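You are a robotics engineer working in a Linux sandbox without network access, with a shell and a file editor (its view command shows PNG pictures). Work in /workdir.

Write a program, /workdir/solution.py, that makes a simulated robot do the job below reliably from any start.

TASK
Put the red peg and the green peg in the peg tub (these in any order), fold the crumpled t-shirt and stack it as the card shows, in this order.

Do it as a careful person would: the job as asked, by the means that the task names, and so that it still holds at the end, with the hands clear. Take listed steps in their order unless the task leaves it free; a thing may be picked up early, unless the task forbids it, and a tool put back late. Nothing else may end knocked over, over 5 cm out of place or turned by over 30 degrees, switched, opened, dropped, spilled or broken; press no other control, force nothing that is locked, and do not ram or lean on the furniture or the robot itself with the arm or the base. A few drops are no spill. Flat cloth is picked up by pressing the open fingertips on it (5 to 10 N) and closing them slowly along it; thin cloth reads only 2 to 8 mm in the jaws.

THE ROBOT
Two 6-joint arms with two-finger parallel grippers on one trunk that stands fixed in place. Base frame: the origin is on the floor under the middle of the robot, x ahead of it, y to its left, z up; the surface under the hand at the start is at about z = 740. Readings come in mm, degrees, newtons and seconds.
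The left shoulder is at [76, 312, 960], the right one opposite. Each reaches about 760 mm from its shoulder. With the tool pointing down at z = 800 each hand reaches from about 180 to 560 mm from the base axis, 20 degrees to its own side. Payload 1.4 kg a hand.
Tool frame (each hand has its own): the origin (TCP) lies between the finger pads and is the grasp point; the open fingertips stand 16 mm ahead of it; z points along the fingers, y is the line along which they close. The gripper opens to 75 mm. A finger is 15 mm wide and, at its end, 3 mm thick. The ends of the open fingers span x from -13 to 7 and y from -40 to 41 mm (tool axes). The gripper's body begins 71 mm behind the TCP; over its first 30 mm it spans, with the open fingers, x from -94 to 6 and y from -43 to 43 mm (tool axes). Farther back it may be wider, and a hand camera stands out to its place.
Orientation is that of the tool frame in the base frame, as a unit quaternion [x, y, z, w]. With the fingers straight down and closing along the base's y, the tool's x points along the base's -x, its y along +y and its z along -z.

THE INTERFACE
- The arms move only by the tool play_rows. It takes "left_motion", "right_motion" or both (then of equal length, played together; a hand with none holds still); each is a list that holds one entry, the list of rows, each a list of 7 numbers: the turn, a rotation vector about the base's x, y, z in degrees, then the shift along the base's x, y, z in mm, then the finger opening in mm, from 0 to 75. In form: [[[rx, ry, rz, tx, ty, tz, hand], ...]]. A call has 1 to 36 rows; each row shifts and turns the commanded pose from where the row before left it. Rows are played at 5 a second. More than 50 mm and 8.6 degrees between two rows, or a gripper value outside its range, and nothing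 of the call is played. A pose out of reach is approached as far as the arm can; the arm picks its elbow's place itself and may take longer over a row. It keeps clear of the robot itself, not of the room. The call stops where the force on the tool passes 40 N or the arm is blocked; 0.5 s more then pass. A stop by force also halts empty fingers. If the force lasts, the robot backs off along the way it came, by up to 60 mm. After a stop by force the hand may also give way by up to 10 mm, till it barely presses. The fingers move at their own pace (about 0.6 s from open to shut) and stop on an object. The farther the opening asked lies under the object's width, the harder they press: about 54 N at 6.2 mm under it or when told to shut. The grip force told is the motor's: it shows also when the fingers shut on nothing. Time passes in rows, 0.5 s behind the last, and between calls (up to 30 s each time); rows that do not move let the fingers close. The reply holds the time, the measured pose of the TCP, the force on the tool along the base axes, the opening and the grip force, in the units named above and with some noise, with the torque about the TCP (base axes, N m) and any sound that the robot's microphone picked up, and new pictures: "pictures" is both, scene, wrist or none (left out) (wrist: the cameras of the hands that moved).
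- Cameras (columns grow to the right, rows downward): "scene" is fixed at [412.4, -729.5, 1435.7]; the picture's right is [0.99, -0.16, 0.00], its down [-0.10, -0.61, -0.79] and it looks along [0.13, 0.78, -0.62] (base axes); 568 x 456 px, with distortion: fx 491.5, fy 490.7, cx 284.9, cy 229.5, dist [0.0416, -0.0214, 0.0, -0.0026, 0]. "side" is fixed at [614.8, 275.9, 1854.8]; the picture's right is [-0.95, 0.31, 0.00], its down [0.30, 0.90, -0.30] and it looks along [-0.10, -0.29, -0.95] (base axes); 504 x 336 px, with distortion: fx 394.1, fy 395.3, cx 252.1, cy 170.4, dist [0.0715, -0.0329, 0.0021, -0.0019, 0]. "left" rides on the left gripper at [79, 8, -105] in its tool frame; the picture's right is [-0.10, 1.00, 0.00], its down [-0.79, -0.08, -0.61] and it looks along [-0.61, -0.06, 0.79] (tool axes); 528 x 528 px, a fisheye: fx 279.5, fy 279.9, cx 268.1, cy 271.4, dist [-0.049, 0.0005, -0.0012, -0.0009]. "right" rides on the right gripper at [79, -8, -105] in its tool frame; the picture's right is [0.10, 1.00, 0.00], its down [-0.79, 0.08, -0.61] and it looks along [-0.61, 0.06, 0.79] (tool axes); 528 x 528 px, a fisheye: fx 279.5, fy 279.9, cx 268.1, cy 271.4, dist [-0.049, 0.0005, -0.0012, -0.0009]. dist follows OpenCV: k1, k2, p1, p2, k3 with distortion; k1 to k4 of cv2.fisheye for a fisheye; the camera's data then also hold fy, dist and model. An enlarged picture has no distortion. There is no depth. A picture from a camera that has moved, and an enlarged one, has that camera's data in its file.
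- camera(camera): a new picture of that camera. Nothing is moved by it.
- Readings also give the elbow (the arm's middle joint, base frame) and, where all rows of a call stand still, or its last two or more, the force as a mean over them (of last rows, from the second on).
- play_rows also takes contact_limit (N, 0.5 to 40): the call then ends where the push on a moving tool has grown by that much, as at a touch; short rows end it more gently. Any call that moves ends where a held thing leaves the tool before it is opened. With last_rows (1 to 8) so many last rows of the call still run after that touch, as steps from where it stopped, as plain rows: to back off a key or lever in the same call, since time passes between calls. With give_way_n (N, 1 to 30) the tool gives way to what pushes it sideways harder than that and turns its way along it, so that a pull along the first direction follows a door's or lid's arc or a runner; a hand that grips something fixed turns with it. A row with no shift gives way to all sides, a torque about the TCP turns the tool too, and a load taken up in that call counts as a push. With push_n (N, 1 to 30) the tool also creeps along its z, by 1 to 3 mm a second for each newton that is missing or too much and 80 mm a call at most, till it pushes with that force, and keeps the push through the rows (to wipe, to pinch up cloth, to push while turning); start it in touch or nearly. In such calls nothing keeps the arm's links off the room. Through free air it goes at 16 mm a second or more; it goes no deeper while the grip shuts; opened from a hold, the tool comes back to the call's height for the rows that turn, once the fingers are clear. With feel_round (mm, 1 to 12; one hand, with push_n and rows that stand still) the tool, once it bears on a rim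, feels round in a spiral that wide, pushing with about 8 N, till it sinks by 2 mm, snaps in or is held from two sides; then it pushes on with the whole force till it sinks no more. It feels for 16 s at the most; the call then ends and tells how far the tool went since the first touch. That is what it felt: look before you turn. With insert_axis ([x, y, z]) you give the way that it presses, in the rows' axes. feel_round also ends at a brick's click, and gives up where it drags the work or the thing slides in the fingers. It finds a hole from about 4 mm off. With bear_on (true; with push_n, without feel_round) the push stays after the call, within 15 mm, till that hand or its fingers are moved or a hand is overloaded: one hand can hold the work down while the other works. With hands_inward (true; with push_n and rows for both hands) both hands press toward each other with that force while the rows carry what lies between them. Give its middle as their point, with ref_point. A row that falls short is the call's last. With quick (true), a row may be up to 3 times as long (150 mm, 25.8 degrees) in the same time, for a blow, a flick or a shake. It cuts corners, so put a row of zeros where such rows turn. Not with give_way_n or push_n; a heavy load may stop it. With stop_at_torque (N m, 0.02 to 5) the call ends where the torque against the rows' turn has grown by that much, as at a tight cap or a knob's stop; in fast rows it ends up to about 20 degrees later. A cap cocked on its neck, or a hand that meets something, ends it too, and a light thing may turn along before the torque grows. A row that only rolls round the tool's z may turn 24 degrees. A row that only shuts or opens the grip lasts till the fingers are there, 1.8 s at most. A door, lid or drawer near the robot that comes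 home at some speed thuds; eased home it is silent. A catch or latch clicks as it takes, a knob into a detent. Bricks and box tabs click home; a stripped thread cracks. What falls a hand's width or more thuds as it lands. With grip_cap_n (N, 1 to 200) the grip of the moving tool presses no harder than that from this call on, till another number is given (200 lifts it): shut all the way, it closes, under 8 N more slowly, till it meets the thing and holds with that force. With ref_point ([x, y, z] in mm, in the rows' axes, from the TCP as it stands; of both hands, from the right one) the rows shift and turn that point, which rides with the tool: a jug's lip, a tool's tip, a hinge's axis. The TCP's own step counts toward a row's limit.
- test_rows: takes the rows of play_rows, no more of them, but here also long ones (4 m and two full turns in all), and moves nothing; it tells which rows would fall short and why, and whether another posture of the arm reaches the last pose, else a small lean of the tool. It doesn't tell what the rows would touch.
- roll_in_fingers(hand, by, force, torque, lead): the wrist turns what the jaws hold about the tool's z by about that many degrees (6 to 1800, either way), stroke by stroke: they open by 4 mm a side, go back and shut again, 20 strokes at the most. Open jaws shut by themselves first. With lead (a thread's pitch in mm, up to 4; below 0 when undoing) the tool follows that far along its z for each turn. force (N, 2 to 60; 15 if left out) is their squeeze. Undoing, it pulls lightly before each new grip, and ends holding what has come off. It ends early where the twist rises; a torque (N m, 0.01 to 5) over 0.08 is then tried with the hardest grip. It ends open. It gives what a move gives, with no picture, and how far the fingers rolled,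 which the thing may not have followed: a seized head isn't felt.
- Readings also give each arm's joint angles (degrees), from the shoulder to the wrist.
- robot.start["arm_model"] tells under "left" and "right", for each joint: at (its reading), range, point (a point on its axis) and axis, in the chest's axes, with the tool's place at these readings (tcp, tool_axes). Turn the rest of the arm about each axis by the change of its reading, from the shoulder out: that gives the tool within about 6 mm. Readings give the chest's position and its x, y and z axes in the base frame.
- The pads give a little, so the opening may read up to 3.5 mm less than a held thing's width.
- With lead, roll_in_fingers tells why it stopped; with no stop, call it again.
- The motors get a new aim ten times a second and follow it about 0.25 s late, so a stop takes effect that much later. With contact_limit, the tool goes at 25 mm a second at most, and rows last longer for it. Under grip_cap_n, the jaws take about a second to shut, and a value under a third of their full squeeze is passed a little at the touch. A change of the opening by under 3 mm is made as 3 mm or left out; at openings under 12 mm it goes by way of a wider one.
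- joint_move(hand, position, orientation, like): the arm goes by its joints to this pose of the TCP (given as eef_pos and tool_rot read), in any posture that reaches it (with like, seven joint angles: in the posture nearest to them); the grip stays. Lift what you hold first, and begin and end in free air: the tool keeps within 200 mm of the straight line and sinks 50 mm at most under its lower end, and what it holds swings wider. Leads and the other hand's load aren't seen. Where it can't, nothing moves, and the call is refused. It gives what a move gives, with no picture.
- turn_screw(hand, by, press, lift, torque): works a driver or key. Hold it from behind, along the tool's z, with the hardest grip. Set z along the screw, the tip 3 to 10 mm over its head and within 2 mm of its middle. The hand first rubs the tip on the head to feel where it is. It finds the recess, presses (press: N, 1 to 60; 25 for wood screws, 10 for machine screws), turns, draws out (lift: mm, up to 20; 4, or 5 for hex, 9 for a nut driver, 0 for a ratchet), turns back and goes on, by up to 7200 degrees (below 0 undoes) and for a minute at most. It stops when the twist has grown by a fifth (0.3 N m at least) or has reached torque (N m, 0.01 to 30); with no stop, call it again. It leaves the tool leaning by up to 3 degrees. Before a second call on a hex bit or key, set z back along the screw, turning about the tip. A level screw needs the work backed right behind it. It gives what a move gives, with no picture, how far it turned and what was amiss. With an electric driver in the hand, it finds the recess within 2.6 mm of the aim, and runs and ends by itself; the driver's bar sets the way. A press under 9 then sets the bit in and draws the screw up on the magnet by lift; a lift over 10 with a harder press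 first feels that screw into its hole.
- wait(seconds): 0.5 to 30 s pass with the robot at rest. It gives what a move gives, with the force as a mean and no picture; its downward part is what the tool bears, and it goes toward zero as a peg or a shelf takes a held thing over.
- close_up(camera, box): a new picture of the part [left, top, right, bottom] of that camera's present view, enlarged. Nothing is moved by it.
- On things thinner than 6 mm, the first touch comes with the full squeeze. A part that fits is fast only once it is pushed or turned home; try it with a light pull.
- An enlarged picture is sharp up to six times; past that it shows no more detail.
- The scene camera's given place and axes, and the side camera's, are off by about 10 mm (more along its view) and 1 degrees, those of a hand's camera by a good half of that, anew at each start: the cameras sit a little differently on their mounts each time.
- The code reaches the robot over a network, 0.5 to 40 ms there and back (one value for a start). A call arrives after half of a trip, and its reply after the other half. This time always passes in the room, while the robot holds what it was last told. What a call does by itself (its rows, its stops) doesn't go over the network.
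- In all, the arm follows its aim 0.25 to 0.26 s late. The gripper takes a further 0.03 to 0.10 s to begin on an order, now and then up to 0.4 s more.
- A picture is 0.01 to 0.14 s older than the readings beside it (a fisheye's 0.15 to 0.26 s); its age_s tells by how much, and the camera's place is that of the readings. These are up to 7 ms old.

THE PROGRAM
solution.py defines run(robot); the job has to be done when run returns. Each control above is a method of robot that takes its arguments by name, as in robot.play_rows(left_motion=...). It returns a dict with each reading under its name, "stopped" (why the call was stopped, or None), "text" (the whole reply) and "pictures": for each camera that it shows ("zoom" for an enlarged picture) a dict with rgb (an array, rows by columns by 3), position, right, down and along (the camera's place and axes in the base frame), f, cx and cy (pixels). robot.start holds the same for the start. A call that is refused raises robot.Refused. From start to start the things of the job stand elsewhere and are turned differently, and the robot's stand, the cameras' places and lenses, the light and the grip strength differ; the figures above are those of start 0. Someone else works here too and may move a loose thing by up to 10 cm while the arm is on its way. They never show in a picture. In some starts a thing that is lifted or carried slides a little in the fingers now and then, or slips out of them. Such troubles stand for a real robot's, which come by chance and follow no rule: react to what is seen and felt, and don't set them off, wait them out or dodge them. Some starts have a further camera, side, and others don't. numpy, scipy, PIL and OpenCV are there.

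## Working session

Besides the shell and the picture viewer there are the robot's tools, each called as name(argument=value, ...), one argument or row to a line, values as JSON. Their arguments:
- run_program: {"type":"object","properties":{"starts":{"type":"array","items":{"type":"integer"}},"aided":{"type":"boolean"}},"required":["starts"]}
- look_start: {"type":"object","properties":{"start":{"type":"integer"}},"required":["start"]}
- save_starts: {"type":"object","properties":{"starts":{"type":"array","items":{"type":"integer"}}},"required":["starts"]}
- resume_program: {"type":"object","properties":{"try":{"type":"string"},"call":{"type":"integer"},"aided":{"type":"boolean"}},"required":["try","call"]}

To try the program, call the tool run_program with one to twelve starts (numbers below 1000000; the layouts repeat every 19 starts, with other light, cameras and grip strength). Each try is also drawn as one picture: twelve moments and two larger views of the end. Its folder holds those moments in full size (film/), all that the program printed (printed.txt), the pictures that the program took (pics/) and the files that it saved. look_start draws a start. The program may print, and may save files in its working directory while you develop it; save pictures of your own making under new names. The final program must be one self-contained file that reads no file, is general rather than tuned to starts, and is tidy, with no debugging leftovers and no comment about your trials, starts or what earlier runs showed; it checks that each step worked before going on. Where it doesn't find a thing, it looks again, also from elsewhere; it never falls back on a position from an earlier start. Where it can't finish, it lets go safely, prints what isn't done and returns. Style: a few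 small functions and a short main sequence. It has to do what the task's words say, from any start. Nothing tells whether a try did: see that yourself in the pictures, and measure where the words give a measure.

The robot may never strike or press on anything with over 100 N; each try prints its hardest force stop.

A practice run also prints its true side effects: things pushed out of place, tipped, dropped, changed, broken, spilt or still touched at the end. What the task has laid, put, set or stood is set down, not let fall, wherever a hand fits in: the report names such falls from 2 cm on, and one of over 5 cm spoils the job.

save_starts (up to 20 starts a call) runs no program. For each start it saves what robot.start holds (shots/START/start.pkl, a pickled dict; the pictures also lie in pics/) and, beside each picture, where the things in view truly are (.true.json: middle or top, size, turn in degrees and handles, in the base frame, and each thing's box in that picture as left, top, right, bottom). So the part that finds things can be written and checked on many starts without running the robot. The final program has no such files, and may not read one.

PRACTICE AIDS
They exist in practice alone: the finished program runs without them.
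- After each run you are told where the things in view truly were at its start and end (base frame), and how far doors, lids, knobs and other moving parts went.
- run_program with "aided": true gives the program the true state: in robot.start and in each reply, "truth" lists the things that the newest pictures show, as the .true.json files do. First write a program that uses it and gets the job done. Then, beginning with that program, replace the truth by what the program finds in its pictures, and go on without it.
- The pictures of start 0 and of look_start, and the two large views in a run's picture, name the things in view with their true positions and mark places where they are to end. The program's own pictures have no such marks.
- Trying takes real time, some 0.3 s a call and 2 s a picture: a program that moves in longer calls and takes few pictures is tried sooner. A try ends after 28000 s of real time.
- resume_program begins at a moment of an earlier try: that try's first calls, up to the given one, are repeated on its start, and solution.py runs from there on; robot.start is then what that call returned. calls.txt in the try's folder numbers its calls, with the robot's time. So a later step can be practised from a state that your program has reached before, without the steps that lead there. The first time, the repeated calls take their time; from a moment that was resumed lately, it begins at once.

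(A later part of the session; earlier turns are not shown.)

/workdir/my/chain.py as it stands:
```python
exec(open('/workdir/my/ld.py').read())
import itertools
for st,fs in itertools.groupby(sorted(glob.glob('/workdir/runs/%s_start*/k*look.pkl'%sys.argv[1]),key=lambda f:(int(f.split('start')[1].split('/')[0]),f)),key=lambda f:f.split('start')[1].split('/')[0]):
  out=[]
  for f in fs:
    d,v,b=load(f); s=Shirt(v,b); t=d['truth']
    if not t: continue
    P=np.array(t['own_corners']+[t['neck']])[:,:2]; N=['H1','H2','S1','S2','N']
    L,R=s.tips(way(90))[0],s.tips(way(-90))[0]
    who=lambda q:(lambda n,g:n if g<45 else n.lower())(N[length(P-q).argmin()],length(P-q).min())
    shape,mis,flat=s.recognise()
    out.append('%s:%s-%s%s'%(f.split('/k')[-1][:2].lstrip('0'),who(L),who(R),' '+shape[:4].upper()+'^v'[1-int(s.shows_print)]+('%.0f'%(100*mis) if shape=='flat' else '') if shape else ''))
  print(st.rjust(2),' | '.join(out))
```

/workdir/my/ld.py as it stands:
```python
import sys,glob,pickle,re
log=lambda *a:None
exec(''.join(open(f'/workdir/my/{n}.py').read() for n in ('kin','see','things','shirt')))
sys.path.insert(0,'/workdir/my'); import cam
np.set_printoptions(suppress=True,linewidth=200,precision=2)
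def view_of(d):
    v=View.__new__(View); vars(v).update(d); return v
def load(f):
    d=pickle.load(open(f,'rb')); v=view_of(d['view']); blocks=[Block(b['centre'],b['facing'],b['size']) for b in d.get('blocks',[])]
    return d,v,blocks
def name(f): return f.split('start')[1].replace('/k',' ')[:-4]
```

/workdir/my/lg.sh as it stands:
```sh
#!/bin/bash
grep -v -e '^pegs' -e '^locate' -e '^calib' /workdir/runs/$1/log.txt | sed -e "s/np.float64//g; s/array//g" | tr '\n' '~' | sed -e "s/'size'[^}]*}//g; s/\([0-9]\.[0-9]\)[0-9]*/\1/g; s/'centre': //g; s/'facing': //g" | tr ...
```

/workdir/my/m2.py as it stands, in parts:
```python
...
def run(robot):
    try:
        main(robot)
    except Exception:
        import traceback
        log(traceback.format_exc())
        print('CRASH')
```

run_program(
  starts=[0,1,2,3,4,6,7,8,11,12,15,17],
  aided=true,
)

```text
start 0: the program ran to its end; ended at 255 s after 174 calls; force stops 0; side effects: none; picture: runs/037_start0/film.png
truly, at the start (base frame, mm): red peg middle [528.0, 279.0, 747.0], turned -81.0 degrees; peg tub top [612.0, 145.0, 744.0], turned -69.0 degrees; green peg middle [588.0, 2.0, 747.0], turned -97.0 degrees; yellow t-shirt middle [423.0, -103.0, 768.0], its own corners (two of the hem, then the upper outer ends) [[411.0, -158.0, 741.0], [335.0, -71.0, 742.0], [332.0, -78.0, 742.0], [473.0, -118.0, 741.0]], the middle of its top edge [469.0, -44.0, 745.0], 19% lying open; folded yellow t-shirt middle [338.0, 155.0, 771.0], turned -91.0 degrees; folded yellow t-shirt middle [348.0, 145.0, 750.0], turned -93.0 degrees; peg tub middle [612.0, 145.0, 762.0], turned -69.0 degrees
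truly, at the end (base frame, mm): red peg middle [612.0, 153.0, 751.0], turned -51.0 degrees; peg tub top [612.0, 145.0, 744.0], turned -69.0 degrees; green peg middle [623.0, 134.0, 766.0], turned -35.0 degrees; yellow t-shirt middle [352.0, -171.0, 752.0], its own corners (two of the hem, then the upper outer ends) [[343.0, -292.0, 757.0], [382.0, -295.0, 758.0], [355.0, -174.0, 761.0], [354.0, -161.0, 745.0]], the middle of its top edge [351.0, -245.0, 742.0], 28% lying open; folded yellow t-shirt middle [338.0, 155.0, 771.0], turned -91.0 degrees; folded yellow t-shirt middle [348.0, 145.0, 750.0], turned -93.0 degrees
[] 2

start 1: the program ran to its end; ended at 259 s after 165 calls; force stops 0; side effects: school tee is still touched; picture: runs/037_start1/film.png
truly, at the start (base frame, mm): red peg middle [544.0, 384.0, 747.0], turned 161.0 degrees; peg tub top [602.0, 241.0, 744.0], turned -93.0 degrees; green peg middle [524.0, 64.0, 747.0], turned -139.0 degrees; yellow t-shirt middle [431.0, -85.0, 768.0], its own corners (two of the hem, then the upper outer ends) [[399.0, -131.0, 741.0], [363.0, -20.0, 742.0], [358.0, -26.0, 742.0], [472.0, -118.0, 741.0]], the middle of its top edge [497.0, -49.0, 745.0], 19% lying open; folded yellow t-shirt middle [289.0, 263.0, 771.0], turned -81.0 degrees; folded yellow t-shirt middle [303.0, 264.0, 750.0], turned -83.0 degrees
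truly, at the end (base frame, mm): red peg middle [598.0, 252.0, 751.0], turned -76.0 degrees; peg tub top [602.0, 241.0, 744.0], turned -93.0 degrees; green peg middle [596.0, 236.0, 766.0], turned 103.0 degrees; yellow t-shirt middle [251.0, 259.0, 790.0], its own corners (two of the hem, then the upper outer ends) [[280.0, 389.0, 742.0], [328.0, 167.0, 777.0], [302.0, 265.0, 787.0], [284.0, 310.0, 787.0]], the middle of its top edge [373.0, 278.0, 783.0], 34% lying open; folded yellow t-shirt middle [289.0, 263.0, 771.0], turned -81.0 degrees; folded yellow t-shirt middle [303.0, 264.0, 750.0], turned -83.0 degrees; peg tub middle [602.0, 241.0, 762.0], turned -93.0 degrees
[] 3

start 2: the program ran to its end; ended at 252 s after 167 calls; force stops 0; side effects: school tee is still touched; picture: runs/037_start2/film.png
truly, at the start (base frame, mm): red peg middle [480.0, 167.0, 747.0], turned -90.0 degrees; peg tub top [523.0, 34.0, 744.0], turned -121.0 degrees; green peg middle [539.0, 221.0, 747.0], turned -96.0 degrees; yellow t-shirt middle [417.0, -168.0, 768.0], its own corners (two of the hem, then the upper outer ends) [[378.0, -209.0, 741.0], [358.0, -96.0, 742.0], [352.0, -100.0, 742.0], [452.0, -206.0, 741.0]], the middle of its top edge [487.0, -141.0, 745.0], 19% lying open; folded yellow t-shirt middle [280.0, 123.0, 771.0], turned -87.0 degrees; folded yellow t-shirt middle [293.0, 118.0, 750.0], turned -90.0 degrees; peg tub middle [523.0, 34.0, 762.0], turned -121.0 degrees
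truly, at the end (base frame, mm): red peg middle [533.0, 50.0, 751.0], turned 62.0 degrees; peg tub top [523.0, 34.0, 744.0], turned -121.0 degrees; green peg middle [518.0, 24.0, 766.0], turned -129.0 degrees; yellow t-shirt middle [247.0, 132.0, 792.0], its own corners (two of the hem, then the upper outer ends) [[302.0, 223.0, 744.0], [347.0, 35.0, 782.0], [343.0, 72.0, 790.0], [235.0, 137.0, 788.0]], the middle of its top edge [324.0, 192.0, 783.0], 32% lying open; folded yellow t-shirt middle [280.0, 123.0, 771.0], turned -87.0 degrees; folded yellow t-shirt middle [293.0, 118.0, 750.0], turned -90.0 degrees; peg tub middle [523.0, 34.0, 762.0], turned -121.0 degrees
[] 3

start 3: the program ran to its end; ended at 246 s after 163 calls; force stops 0; side effects: none; picture: runs/037_start3/film.png
truly, at the start (base frame, mm): red peg middle [661.0, 269.0, 747.0], turned 1.0 degrees; peg tub top [607.0, 151.0, 744.0], turned -76.0 degrees; green peg middle [460.0, -35.0, 747.0], turned -133.0 degrees; yellow t-shirt middle [430.0, -224.0, 768.0], its own corners (two of the hem, then the upper outer ends) [[395.0, -268.0, 741.0], [365.0, -157.0, 742.0], [359.0, -162.0, 742.0], [469.0, -259.0, 741.0]], the middle of its top edge [497.0, -191.0, 745.0], 19% lying open; folded yellow t-shirt middle [336.0, 130.0, 771.0], turned -87.0 degrees; folded yellow t-shirt middle [349.0, 125.0, 750.0], turned -89.0 degrees
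truly, at the end (base frame, mm): red peg middle [602.0, 165.0, 751.0], turned -53.0 degrees; peg tub top [607.0, 150.0, 744.0], turned -76.0 degrees; green peg middle [611.0, 142.0, 766.0], turned 123.0 degrees; yellow t-shirt middle [310.0, 124.0, 787.0], its own corners (two of the hem, then the upper outer ends) [[374.0, 219.0, 747.0], [369.0, 7.0, 742.0], [359.0, 98.0, 787.0], [367.0, 201.0, 791.0]], the middle of its top edge [426.0, 119.0, 783.0], 36% lying open; folded yellow t-shirt middle [336.0, 130.0, 771.0], turned -87.0 degrees; folded yellow t-shirt middle [349.0, 125.0, 750.0], turned -89.0 degrees
[] 3

start 4: the program ran to its end; ended at 281 s after 193 calls; force stops 0; side effects: none; picture: runs/037_start4/film.png
truly, at the start (base frame, mm): red peg middle [512.0, 42.0, 747.0], turned -105.0 degrees; peg tub top [638.0, 106.0, 744.0], turned -98.0 degrees; green peg middle [422.0, 256.0, 747.0], turned -151.0 degrees; yellow t-shirt middle [508.0, -284.0, 768.0], its own corners (two of the hem, then the upper outer ends) [[485.0, -335.0, 741.0], [429.0, -234.0, 742.0], [425.0, -240.0, 742.0], [555.0, -308.0, 741.0]], the middle of its top edge [566.0, -236.0, 745.0], 19% lying open; folded yellow t-shirt middle [330.0, 106.0, 771.0], turned -91.0 degrees; folded yellow t-shirt middle [340.0, 96.0, 750.0], turned -94.0 degrees
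truly, at the end (base frame, mm): red peg middle [643.0, 112.0, 751.0], turned -83.0 degrees; peg tub top [638.0, 106.0, 744.0], turned -98.0 degrees; green peg middle [628.0, 88.0, 751.0], turned -90.0 degrees; yellow t-shirt middle [336.0, -156.0, 757.0], its own corners (two of the hem, then the upper outer ends) [[289.0, -213.0, 773.0], [419.0, -233.0, 757.0], [329.0, -165.0, 761.0], [385.0, -159.0, 745.0]], the middle of its top edge [360.0, -260.0, 742.0], 23% lying open; folded yellow t-shirt middle [330.0, 106.0, 771.0], turned -91.0 degrees; folded yellow t-shirt middle [340.0, 96.0, 750.0], turned -94.0 degrees
[] 2

start 6: the program ran to its end; ended at 489 s after 319 calls; force stops 0; side effects: none; picture: runs/037_start6/film.png
truly, at the start (base frame, mm): red peg middle [491.0, 198.0, 747.0], turned -164.0 degrees; peg tub top [558.0, 88.0, 744.0], turned -90.0 degrees; green peg middle [468.0, -95.0, 747.0], turned -135.0 degrees; yellow t-shirt middle [350.0, -276.0, 768.0], its own corners (two of the hem, then the upper outer ends) [[327.0, -327.0, 741.0], [270.0, -227.0, 742.0], [266.0, -233.0, 742.0], [396.0, -300.0, 741.0]], the middle of its top edge [406.0, -227.0, 745.0], 19% lying open; folded yellow t-shirt middle [287.0, 130.0, 771.0], turned -89.0 degrees; folded yellow t-shirt middle [298.0, 123.0, 750.0], turned -91.0 degrees; peg tub middle [558.0, 88.0, 762.0], turned -90.0 degrees
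truly, at the end (base frame, mm): red peg middle [555.0, 104.0, 751.0], turned -95.0 degrees; peg tub top [558.0, 88.0, 744.0], turned -90.0 degrees; green peg middle [559.0, 82.0, 766.0], turned -114.0 degrees; yellow t-shirt middle [267.0, 136.0, 785.0], its own corners (two of the hem, then the upper outer ends) [[315.0, 237.0, 742.0], [318.0, 31.0, 743.0], [329.0, 110.0, 794.0], [301.0, 185.0, 795.0]], the middle of its top edge [397.0, 166.0, 783.0], 40% lying open; folded yellow t-shirt middle [287.0, 130.0, 771.0], turned -89.0 degrees; folded yellow t-shirt middle [298.0, 123.0, 750.0], turned -91.0 degrees; peg tub middle [558.0, 88.0, 762.0], turned -90.0 degrees
[] 3

start 7: the program ran to its end; ended at 388 s after 259 calls; force stops 0; side effects: none; picture: runs/037_start7/film.png
truly, at the start (base frame, mm): red peg middle [656.0, 147.0, 747.0], turned -7.0 degrees; peg tub top [588.0, -114.0, 744.0], turned -103.0 degrees; green peg middle [392.0, -62.0, 747.0], turned -124.0 degrees; yellow t-shirt middle [483.0, -253.0, 768.0], its own corners (two of the hem, then the upper outer ends) [[471.0, -308.0, 741.0], [395.0, -222.0, 742.0], [392.0, -229.0, 742.0], [533.0, -267.0, 741.0]], the middle of its top edge [528.0, -193.0, 745.0], 19% lying open; peg tub middle [588.0, -114.0, 762.0], turned -103.0 degrees; folded yellow t-shirt middle [339.0, 109.0, 771.0], turned -86.0 degrees; folded yellow t-shirt middle [352.0, 104.0, 750.0], turned -89.0 degrees
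truly, at the end (base frame, mm): red peg middle [588.0, -94.0, 751.0], turned -49.0 degrees; peg tub top [594.0, -112.0, 744.0], turned -96.0 degrees; green peg middle [586.0, -132.0, 751.0], turned 124.0 degrees; yellow t-shirt middle [289.0, 99.0, 792.0], its own corners (two of the hem, then the upper outer ends) [[371.0, 194.0, 788.0], [370.0, 4.0, 742.0], [394.0, 77.0, 783.0], [305.0, 102.0, 799.0]], the middle of its top edge [385.0, 114.0, 786.0], 29% lying open; folded yellow t-shirt middle [339.0, 109.0, 771.0], turned -86.0 degrees; folded yellow t-shirt middle [352.0, 104.0, 750.0], turned -89.0 degrees
[] 3

start 8: the program ran to its end; ended at 237 s after 163 calls; force stops 0; side effects: none; picture: runs/037_start8/film.png
truly, at the start (base frame, mm): red peg middle [514.0, 354.0, 747.0], turned -82.0 degrees; peg tub top [655.0, 145.0, 744.0], turned -97.0 degrees; green peg middle [534.0, 137.0, 747.0], turned -96.0 degrees; yellow t-shirt middle [383.0, -155.0, 768.0], its own corners (two of the hem, then the upper outer ends) [[352.0, -201.0, 741.0], [315.0, -92.0, 742.0], [309.0, -97.0, 742.0], [424.0, -187.0, 741.0]], the middle of its top edge [449.0, -118.0, 745.0], 19% lying open; folded yellow t-shirt middle [285.0, 207.0, 771.0], turned -95.0 degrees; folded yellow t-shirt middle [295.0, 194.0, 750.0], turned -97.0 degrees
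truly, at the end (base frame, mm): red peg middle [657.0, 162.0, 751.0], turned -49.0 degrees; peg tub top [655.0, 145.0, 744.0], turned -97.0 degrees; green peg middle [657.0, 129.0, 751.0], turned -51.0 degrees; yellow t-shirt middle [341.0, -176.0, 754.0], its own corners (two of the hem, then the upper outer ends) [[299.0, -292.0, 752.0], [390.0, -283.0, 745.0], [350.0, -183.0, 758.0], [382.0, -177.0, 746.0]], the middle of its top edge [365.0, -279.0, 742.0], 26% lying open; folded yellow t-shirt middle [285.0, 207.0, 771.0], turned -95.0 degrees; folded yellow t-shirt middle [295.0, 194.0, 750.0], turned -97.0 degrees
[] 2

start 11: the program ran to its end; ended at 234 s after 160 calls; force stops 0; side effects: none; picture: runs/037_start11/film.png
truly, at the start (base frame, mm): red peg middle [514.0, 268.0, 747.0], turned 62.0 degrees; peg tub top [624.0, 158.0, 744.0], turned -73.0 degrees; green peg middle [583.0, -59.0, 747.0], turned -95.0 degrees; yellow t-shirt middle [472.0, -200.0, 768.0], its own corners (two of the hem, then the upper outer ends) [[454.0, -253.0, 741.0], [389.0, -158.0, 742.0], [385.0, -165.0, 742.0], [521.0, -220.0, 741.0]], the middle of its top edge [525.0, -147.0, 745.0], 19% lying open; folded yellow t-shirt middle [338.0, 93.0, 771.0], turned -81.0 degrees; folded yellow t-shirt middle [352.0, 92.0, 750.0], turned -84.0 degrees
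truly, at the end (base frame, mm): red peg middle [622.0, 170.0, 751.0], turned -55.0 degrees; peg tub top [624.0, 158.0, 744.0], turned -73.0 degrees; green peg middle [635.0, 150.0, 764.0], turned -62.0 degrees; yellow t-shirt middle [318.0, -173.0, 753.0], its own corners (two of the hem, then the upper outer ends) [[232.0, -248.0, 777.0], [366.0, -274.0, 770.0], [276.0, -161.0, 760.0], [359.0, -149.0, 745.0]], the middle of its top edge [319.0, -258.0, 742.0], 25% lying open; folded yellow t-shirt middle [338.0, 93.0, 771.0], turned -81.0 degrees; folded yellow t-shirt middle [352.0, 92.0, 750.0], turned -84.0 degrees
[] 2

start 12: the program ran to its end; ended at 242 s after 161 calls; force stops 0; side effects: green peg was let fall 3 cm into its place; picture: runs/037_start12/film.png
truly, at the start (base frame, mm): red peg middle [578.0, 63.0, 747.0], turned 88.0 degrees; peg tub top [690.0, 37.0, 744.0], turned -78.0 degrees; green peg middle [407.0, -87.0, 747.0], turned -104.0 degrees; yellow t-shirt middle [485.0, -233.0, 768.0], its own corners (two of the hem, then the upper outer ends) [[442.0, -269.0, 741.0], [435.0, -154.0, 742.0], [428.0, -157.0, 742.0], [516.0, -274.0, 741.0]], the middle of its top edge [558.0, -213.0, 745.0], 19% lying open; folded yellow t-shirt middle [330.0, 93.0, 771.0], turned -86.0 degrees; folded yellow t-shirt middle [344.0, 88.0, 750.0], turned -88.0 degrees
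truly, at the end (base frame, mm): red peg middle [691.0, 43.0, 751.0], turned 148.0 degrees; peg tub top [688.0, 36.0, 744.0], turned -77.0 degrees; green peg middle [697.0, 11.0, 751.0], turned -28.0 degrees; yellow t-shirt middle [291.0, 87.0, 789.0], its own corners (two of the hem, then the upper outer ends) [[348.0, 211.0, 749.0], [382.0, -6.0, 749.0], [389.0, 82.0, 783.0], [297.0, 82.0, 787.0]], the middle of its top edge [393.0, 119.0, 783.0], 33% lying open; folded yellow t-shirt middle [330.0, 93.0, 771.0], turned -86.0 degrees; folded yellow t-shirt middle [344.0, 88.0, 750.0], turned -88.0 degrees
[] 3

start 15: the program ran to its end; ended at 274 s after 185 calls; force stops 0; side effects: none; picture: runs/037_start15/film.png
truly, at the start (base frame, mm): red peg middle [566.0, 199.0, 747.0], turned -28.0 degrees; peg tub top [617.0, 52.0, 744.0], turned -87.0 degrees; green peg middle [383.0, -14.0, 747.0], turned 146.0 degrees; yellow t-shirt middle [438.0, -199.0, 768.0], its own corners (two of the hem, then the upper outer ends) [[401.0, -241.0, 741.0], [377.0, -128.0, 742.0], [371.0, -133.0, 742.0], [475.0, -236.0, 741.0]], the middle of its top edge [507.0, -170.0, 745.0], 19% lying open; folded yellow t-shirt middle [295.0, 176.0, 771.0], turned -98.0 degrees; folded yellow t-shirt middle [304.0, 161.0, 750.0], turned -101.0 degrees; peg tub middle [617.0, 52.0, 762.0], turned -87.0 degrees
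truly, at the end (base frame, mm): red peg middle [617.0, 69.0, 751.0], turned -49.0 degrees; peg tub top [617.0, 52.0, 744.0], turned -87.0 degrees; green peg middle [617.0, 32.0, 751.0], turned 121.0 degrees; yellow t-shirt middle [271.0, 185.0, 790.0], its own corners (two of the hem, then the upper outer ends) [[334.0, 264.0, 742.0], [326.0, 64.0, 742.0], [353.0, 133.0, 785.0], [305.0, 200.0, 803.0]], the middle of its top edge [365.0, 217.0, 783.0], 34% lying open; folded yellow t-shirt middle [295.0, 176.0, 771.0], turned -98.0 degrees; folded yellow t-shirt middle [304.0, 161.0, 750.0], turned -101.0 degrees
[] 3

start 17: the program ran to its end; ended at 248 s after 171 calls; force stops 0; side effects: none; picture: runs/037_start17/film.png
truly, at the start (base frame, mm): red peg middle [552.0, 112.0, 747.0], turned -114.0 degrees; peg tub top [583.0, -26.0, 744.0], turned -28.0 degrees; green peg middle [567.0, 277.0, 747.0], turned 164.0 degrees; yellow t-shirt middle [463.0, -197.0, 768.0], its own corners (two of the hem, then the upper outer ends) [[438.0, -247.0, 741.0], [386.0, -144.0, 742.0], [382.0, -150.0, 742.0], [508.0, -224.0, 741.0]], the middle of its top edge [523.0, -152.0, 745.0], 19% lying open; folded yellow t-shirt middle [313.0, 180.0, 771.0], turned -88.0 degrees; peg tub middle [583.0, -26.0, 762.0], turned -28.0 degrees; folded yellow t-shirt middle [324.0, 173.0, 750.0], turned -91.0 degrees
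truly, at the end (base frame, mm): red peg middle [573.0, -23.0, 751.0], turned -35.0 degrees; peg tub top [583.0, -26.0, 744.0], turned -28.0 degrees; green peg middle [599.0, -41.0, 763.0], turned 142.0 degrees; yellow t-shirt middle [280.0, 179.0, 788.0], its own corners (two of the hem, then the upper outer ends) [[314.0, 301.0, 742.0], [350.0, 78.0, 742.0], [344.0, 189.0, 785.0], [298.0, 215.0, 795.0]], the middle of its top edge [398.0, 194.0, 783.0], 36% lying open; folded yellow t-shirt middle [313.0, 180.0, 771.0], turned -88.0 degrees; folded yellow t-shirt middle [324.0, 173.0, 750.0], turned -91.0 degrees
[] 3
```

```bash
cd /workdir; python3 my/chain.py 037; python3 - <<'E'
import glob,subprocess
fs=[]
for s in (0,1,2,3,4,6,7,8,11,12,15,17):
    r=f'runs/037_start{s}/'
    fs+=[sorted(glob.glob(r+'k*_look.pkl'))[-1],sorted(glob.glob(r+'k*_strip.pkl'))[-1],sorted(glob.glob(r+'k*_packet.pkl'))[-1]]
import os
subprocess.run(['python3','my/show.py','1.9','6',*fs],env={**os.environ,'H':'8','G':'(190,-590),(620,-30)'})
E
```

```text
 0 1:n-h1 | 2:h1-S1 | 3:H1-S1 | 4:H1-S1 DIAG^ | 5:H2-n FLATv10
 1 1:h2-h1 | 2:h1-S1 | 3:H1-S1 | 4:H1-S1 DIAG^ | 5:h1-n FLATv2
 2 1:n-h1 | 2:h1-S1 | 3:H1-S1 | 4:H1-S1 DIAG^ | 5:H1-n FLATv7
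 3 1:h2-h1 | 2:h1-S1 | 3:H1-S1 | 4:H1-S1 DIAG^ | 5:h1-n FLATv1
 4 1:h2-h1 | 2:h1-n | 3:h1-n | 4:H1-n | 5:H1-S1 | 6:H1-S1 DIAG^ | 7:h1-n FLATv2
 6 1:h2-h1 | 2:h1-S1 | 3:H1-S1 | 4:H1-S1 DIAG^ | 5:H1-n | 6:H1-n | 7:H1-S1 | 8:H1-S1 DIAGv | 9:H1-n | 10:H1-n | 11:H1-s1 | 12:H1-S1 DIAG^ | 13:H1-n FLATv3
 7 1:n-h1 | 2:h1-S1 | 3:H1-S1 | 4:H1-S1 | 5:H2-s1 | 6:H2-s1 | 7:h2-s1 FLAT^7 | 8:H1-n | 9:H1-n | 10:H1-S1 | 11:H1-S1 DIAGv | 12:h1-n FLATv4
 8 1:h2-h1 | 2:h1-S1 | 3:H1-S1 | 4:H1-S1 DIAG^ | 5:h1-n FLATv1
11 1:n-s2 | 2:h1-S1 | 3:H1-S1 | 4:H1-S1 DIAG^ | 5:H1-n FLATv1
12 1:h2-s2 | 2:h1-S1 | 3:H1-S1 | 4:H1-S1 DIAG^ | 5:h1-n FLATv1
15 1:h2-h1 | 2:h1-S1 | 3:S2-S1 | 4:S2-S1 YOKEv | 5:H1-S1 | 6:H1-S1 DIAGv | 7:H2-n FLATv6
17 1:h2-h1 | 2:h1-S1 | 3:H1-S1 FLAT^10 | 4:H1-S1 DIAG^ | 5:H1-n FLATv2
```

View /workdir/my/a.png

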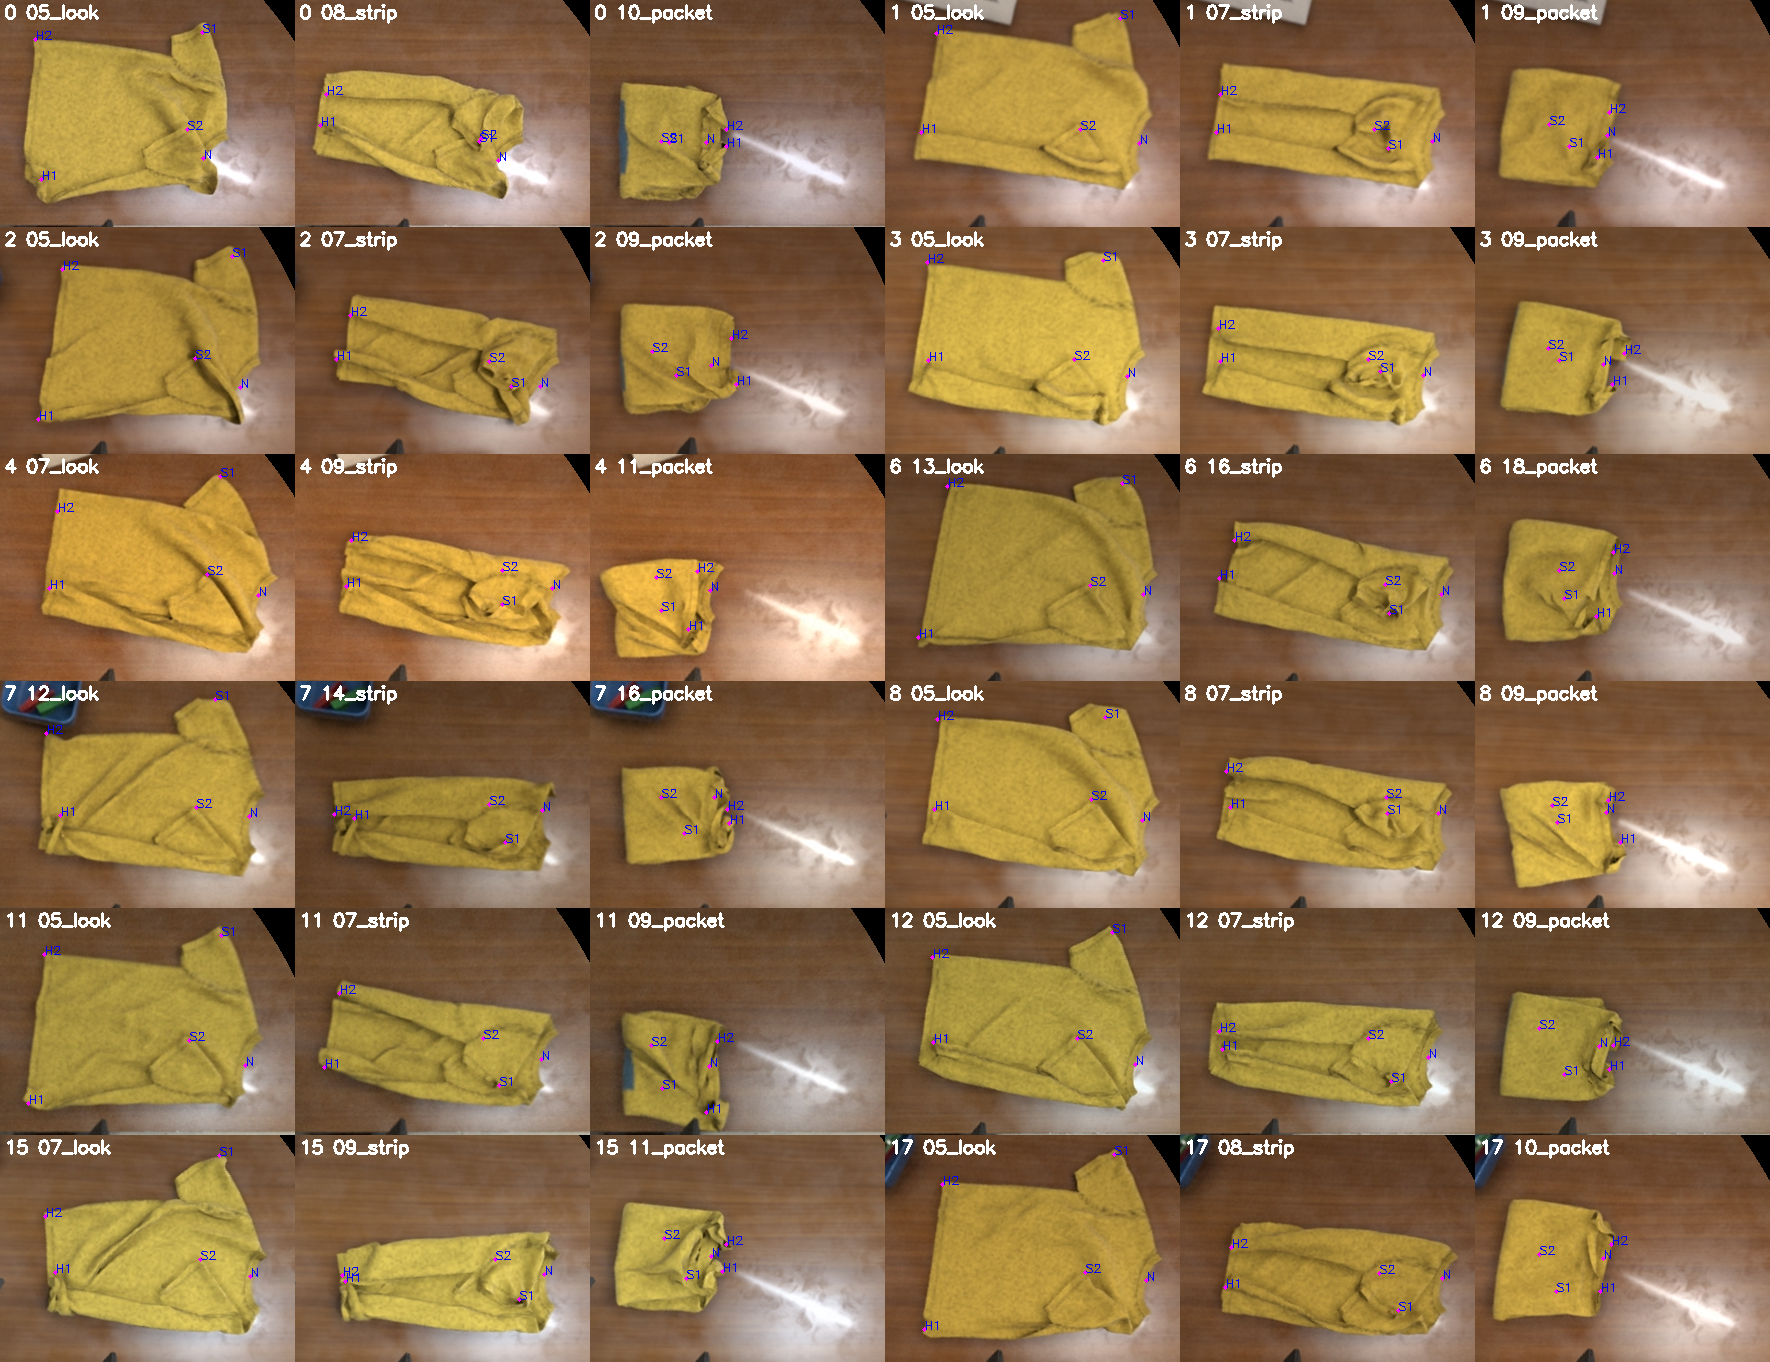

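```bash
cd /workdir; python3 - <<'E'
import glob,subprocess,os
fs=[]
for s in (1,2,3,6,7,12,15,17):
    r=f'runs/037_start{s}/'
    fs+=[sorted(glob.glob(r+'k*_end.pkl'))[0]]
subprocess.run(['python3','my/show.py','1.1','4',*fs],env={**os.environ,'H':'50','G':'(110,-70),(500,440)'})
E
for s in 0 4 8 11; do my/lg.sh 037_start$s 250 | sed -n '/^packet/,$p' | head -7; done
```

```text
packet ((351.0, -191.0), (210.0, 226.0), 90.0)
  [234.7|2394] l [242  -2 865] e[-5  1 -5  0  0  0] F[-3  5 -2] w52.4 f0 r [ 486 -107  880] e[ -3  -5 -11   0   0   0] F[8 3 1] w51.9 f0
  [235.6|2395] l [ 257 -101  813] e[ 0  2 -7  0  0  0] F[-4  7 -1] w52.4 f0 r [ 451 -103  815] e[ 1 -1 -5  0  0  0] F[ 7  2 -1] w51.9 f0
pinch {'left': ([ 256.7, -102.7,  740. ,   48. ,    8. ,   -6. ,   52. ]), 'right': ([ 449.3, -102.7,  740. ,  110. ,   24. ,    0. ,   52. ])}
  [237.0|2406] l [ 259 -107  752] e[ 2 -4 10 -1  0  0] F[0 1 1] w52.4 f0 r [ 452 -101  750] e[ 3  1  8  0 -1  0] F[0 0 4] w51.9 f0 left hand out of reach, approached as far as the arm can: row 4 (row 4: the arm would meet the robot's body; short by 8
  [238.3|2424] l [ 256 -101  781] e[-2  6 -8  1  0  0] F[ 0  0 -3] w40.5 f0 r [ 448 -104  773] e[ -4  -3 -13  -1   2   0] F[ 6  2 -3] w40.0 f0
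pinch {'left': ([ 261., -107.,  740.,   48.,    8.,   -6.,   64.]), 'right': ([ 445., -107.,  740.,  110.,   24.,    0.,   64.])}
packet ((328.4, -168.7), (186.0, 232.8), 2.4)
  [264.0|2429] l [237  -1 868] e[-3 -2 -2  0  0  0] F[ 0 -1 -1] w51.6 f0 r [416 -59 889] e[-3  3 -1 -1  0  0] F[-7 -2 -2] w51.6 f0
  [264.9|2430] l [249 -99 821] e[0 1 1 0 0 0] F[-3  8  0] w51.6 f0 r [380 -64 818] e[ 0 -2 -2  0  0  0] F[6 3 0] w51.6 f0
pinch {'left': ([248.7, -98.7, 740. ,  48. ,   8. ,  -6. ,  52. ]), 'right': ([379.3, -62.7, 740. , 110. ,  24. ,   0. ,  52. ])}
  [266.3|2443] l [ 251 -103  756] e[ 2 -3 14 -1  0  0] F[ 0 -1  2] w51.6 f0 r [382 -60 755] e[ 2  2 12  0  0  0] F[-3 -1  7] w51.6 f0 left hand out of reach, approached as far as the arm can: row 4 (row 4: the arm would meet the robot's body; short b
  [267.6|2457] l [249 -97 783] e[ -3   6 -10   1   0   0] F[ 2 -5 -2] w39.6 f0 r [375 -64 771] e[ -6  -4 -19   0   1   0] F[ 0  0 -5] w39.6 f0
pinch {'left': ([ 253., -103.,  740.,   48.,    8.,   -6.,   64.]), 'right': ([375., -67., 740., 110.,  24.,   0.,  64.])}
packet ((340.1, -198.7), (202.6, 218.0), 10.0)
  [215.9|2257] l [228 -22 869] e[-2  2 -1  0  0  0] F[-3  6 -1] w51.4 f0 r [438 -92 885] e[-2 -1 -5  0  0  1] F[-8 -4 -3] w51.8 f0
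  [217.0|2259] l [ 239 -124  823] e[-1  1  3  0  0  0] F[ 2 -4  0] w51.4 f0 r [400 -94 818] e[ 0 -3 -2 -1  0  0] F[2 1 0] w51.8 f0
pinch {'left': ([ 240.7, -124.7,  740. ,   48. ,    8. ,   -6. ,   52. ]), 'right': ([401.3, -90.7, 740. , 110. ,  24. ,   0. ,  52. ])}
  [218.5|2277] l [ 241 -126  766] e[-1  1 25 -8 -3  0] F[-1  2  1] w51.4 f0 r [404 -90 764] e[ 4  1 22  0 -1  0] F[0 0 2] w51.8 f0 left hand out of reach, approached as far as the arm can: row 5 (row 5: the arm would meet the robot's body; short by 4
  [219.8|2296] l [ 240 -123  794] e[ 0  3 -9  1  0  0] F[-1  4 -2] w39.5 f0 r [400 -95 790] e[-3 -4 -9  0  1  0] F[-1  1 -3] w39.9 f0
pinch {'left': ([ 245., -129.,  740.,   48.,    8.,   -6.,   64.]), 'right': ([397., -95., 740., 110.,  24.,   0.,  64.])}
packet ((311.0, -191.0), (206.0, 230.0), 90.0)
  [212.7|2047] l [230  -8 864] e[ 1  1 -7  0  0  0] F[-2  5 -1] w51.7 f0 r [ 437 -103  877] e[ -7   0 -13  -1   1   0] F[-9 -3 -3] w51.7 f0
  [213.6|2048] l [ 241 -105  814] e[ 2  4 -6  0  0  0] F[-2  7  1] w51.7 f0 r [ 405 -102  808] e[  1   0 -12  -1   1   0] F[4 2 1] w51.7 f0
pinch {'left': ([ 238.7, -108.7,  740. ,   48. ,    8. ,   -6. ,   52. ]), 'right': ([ 403.3, -102.7,  740. ,  110. ,   24. ,    0. ,   52. ])}
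  [214.9|2060] l [ 241 -108  764] e[ 2  1 22  0  0  0] F[-3  9  2] w51.7 f0 r [ 405 -100  760] e[ 1  2 18  0  0  0] F[0 1 3] w51.7 f0 left hand out of reach, approached as far as the arm can: row 4 (row 4: the arm would meet the robot's body; short b
  [216.4|2077] l [ 242 -108  799] e[ 0  0 -2  0  0  0] F[ 3 -6  0] w39.8 f0 r [ 402 -102  789] e[-3 -2 -7  0  1  0] F[ 0  0 -1] w39.6 f0
pinch {'left': ([ 243., -113.,  740.,   48.,    8.,   -6.,   64.]), 'right': ([ 399., -107.,  740.,  110.,   24.,    0.,   64.])}
```

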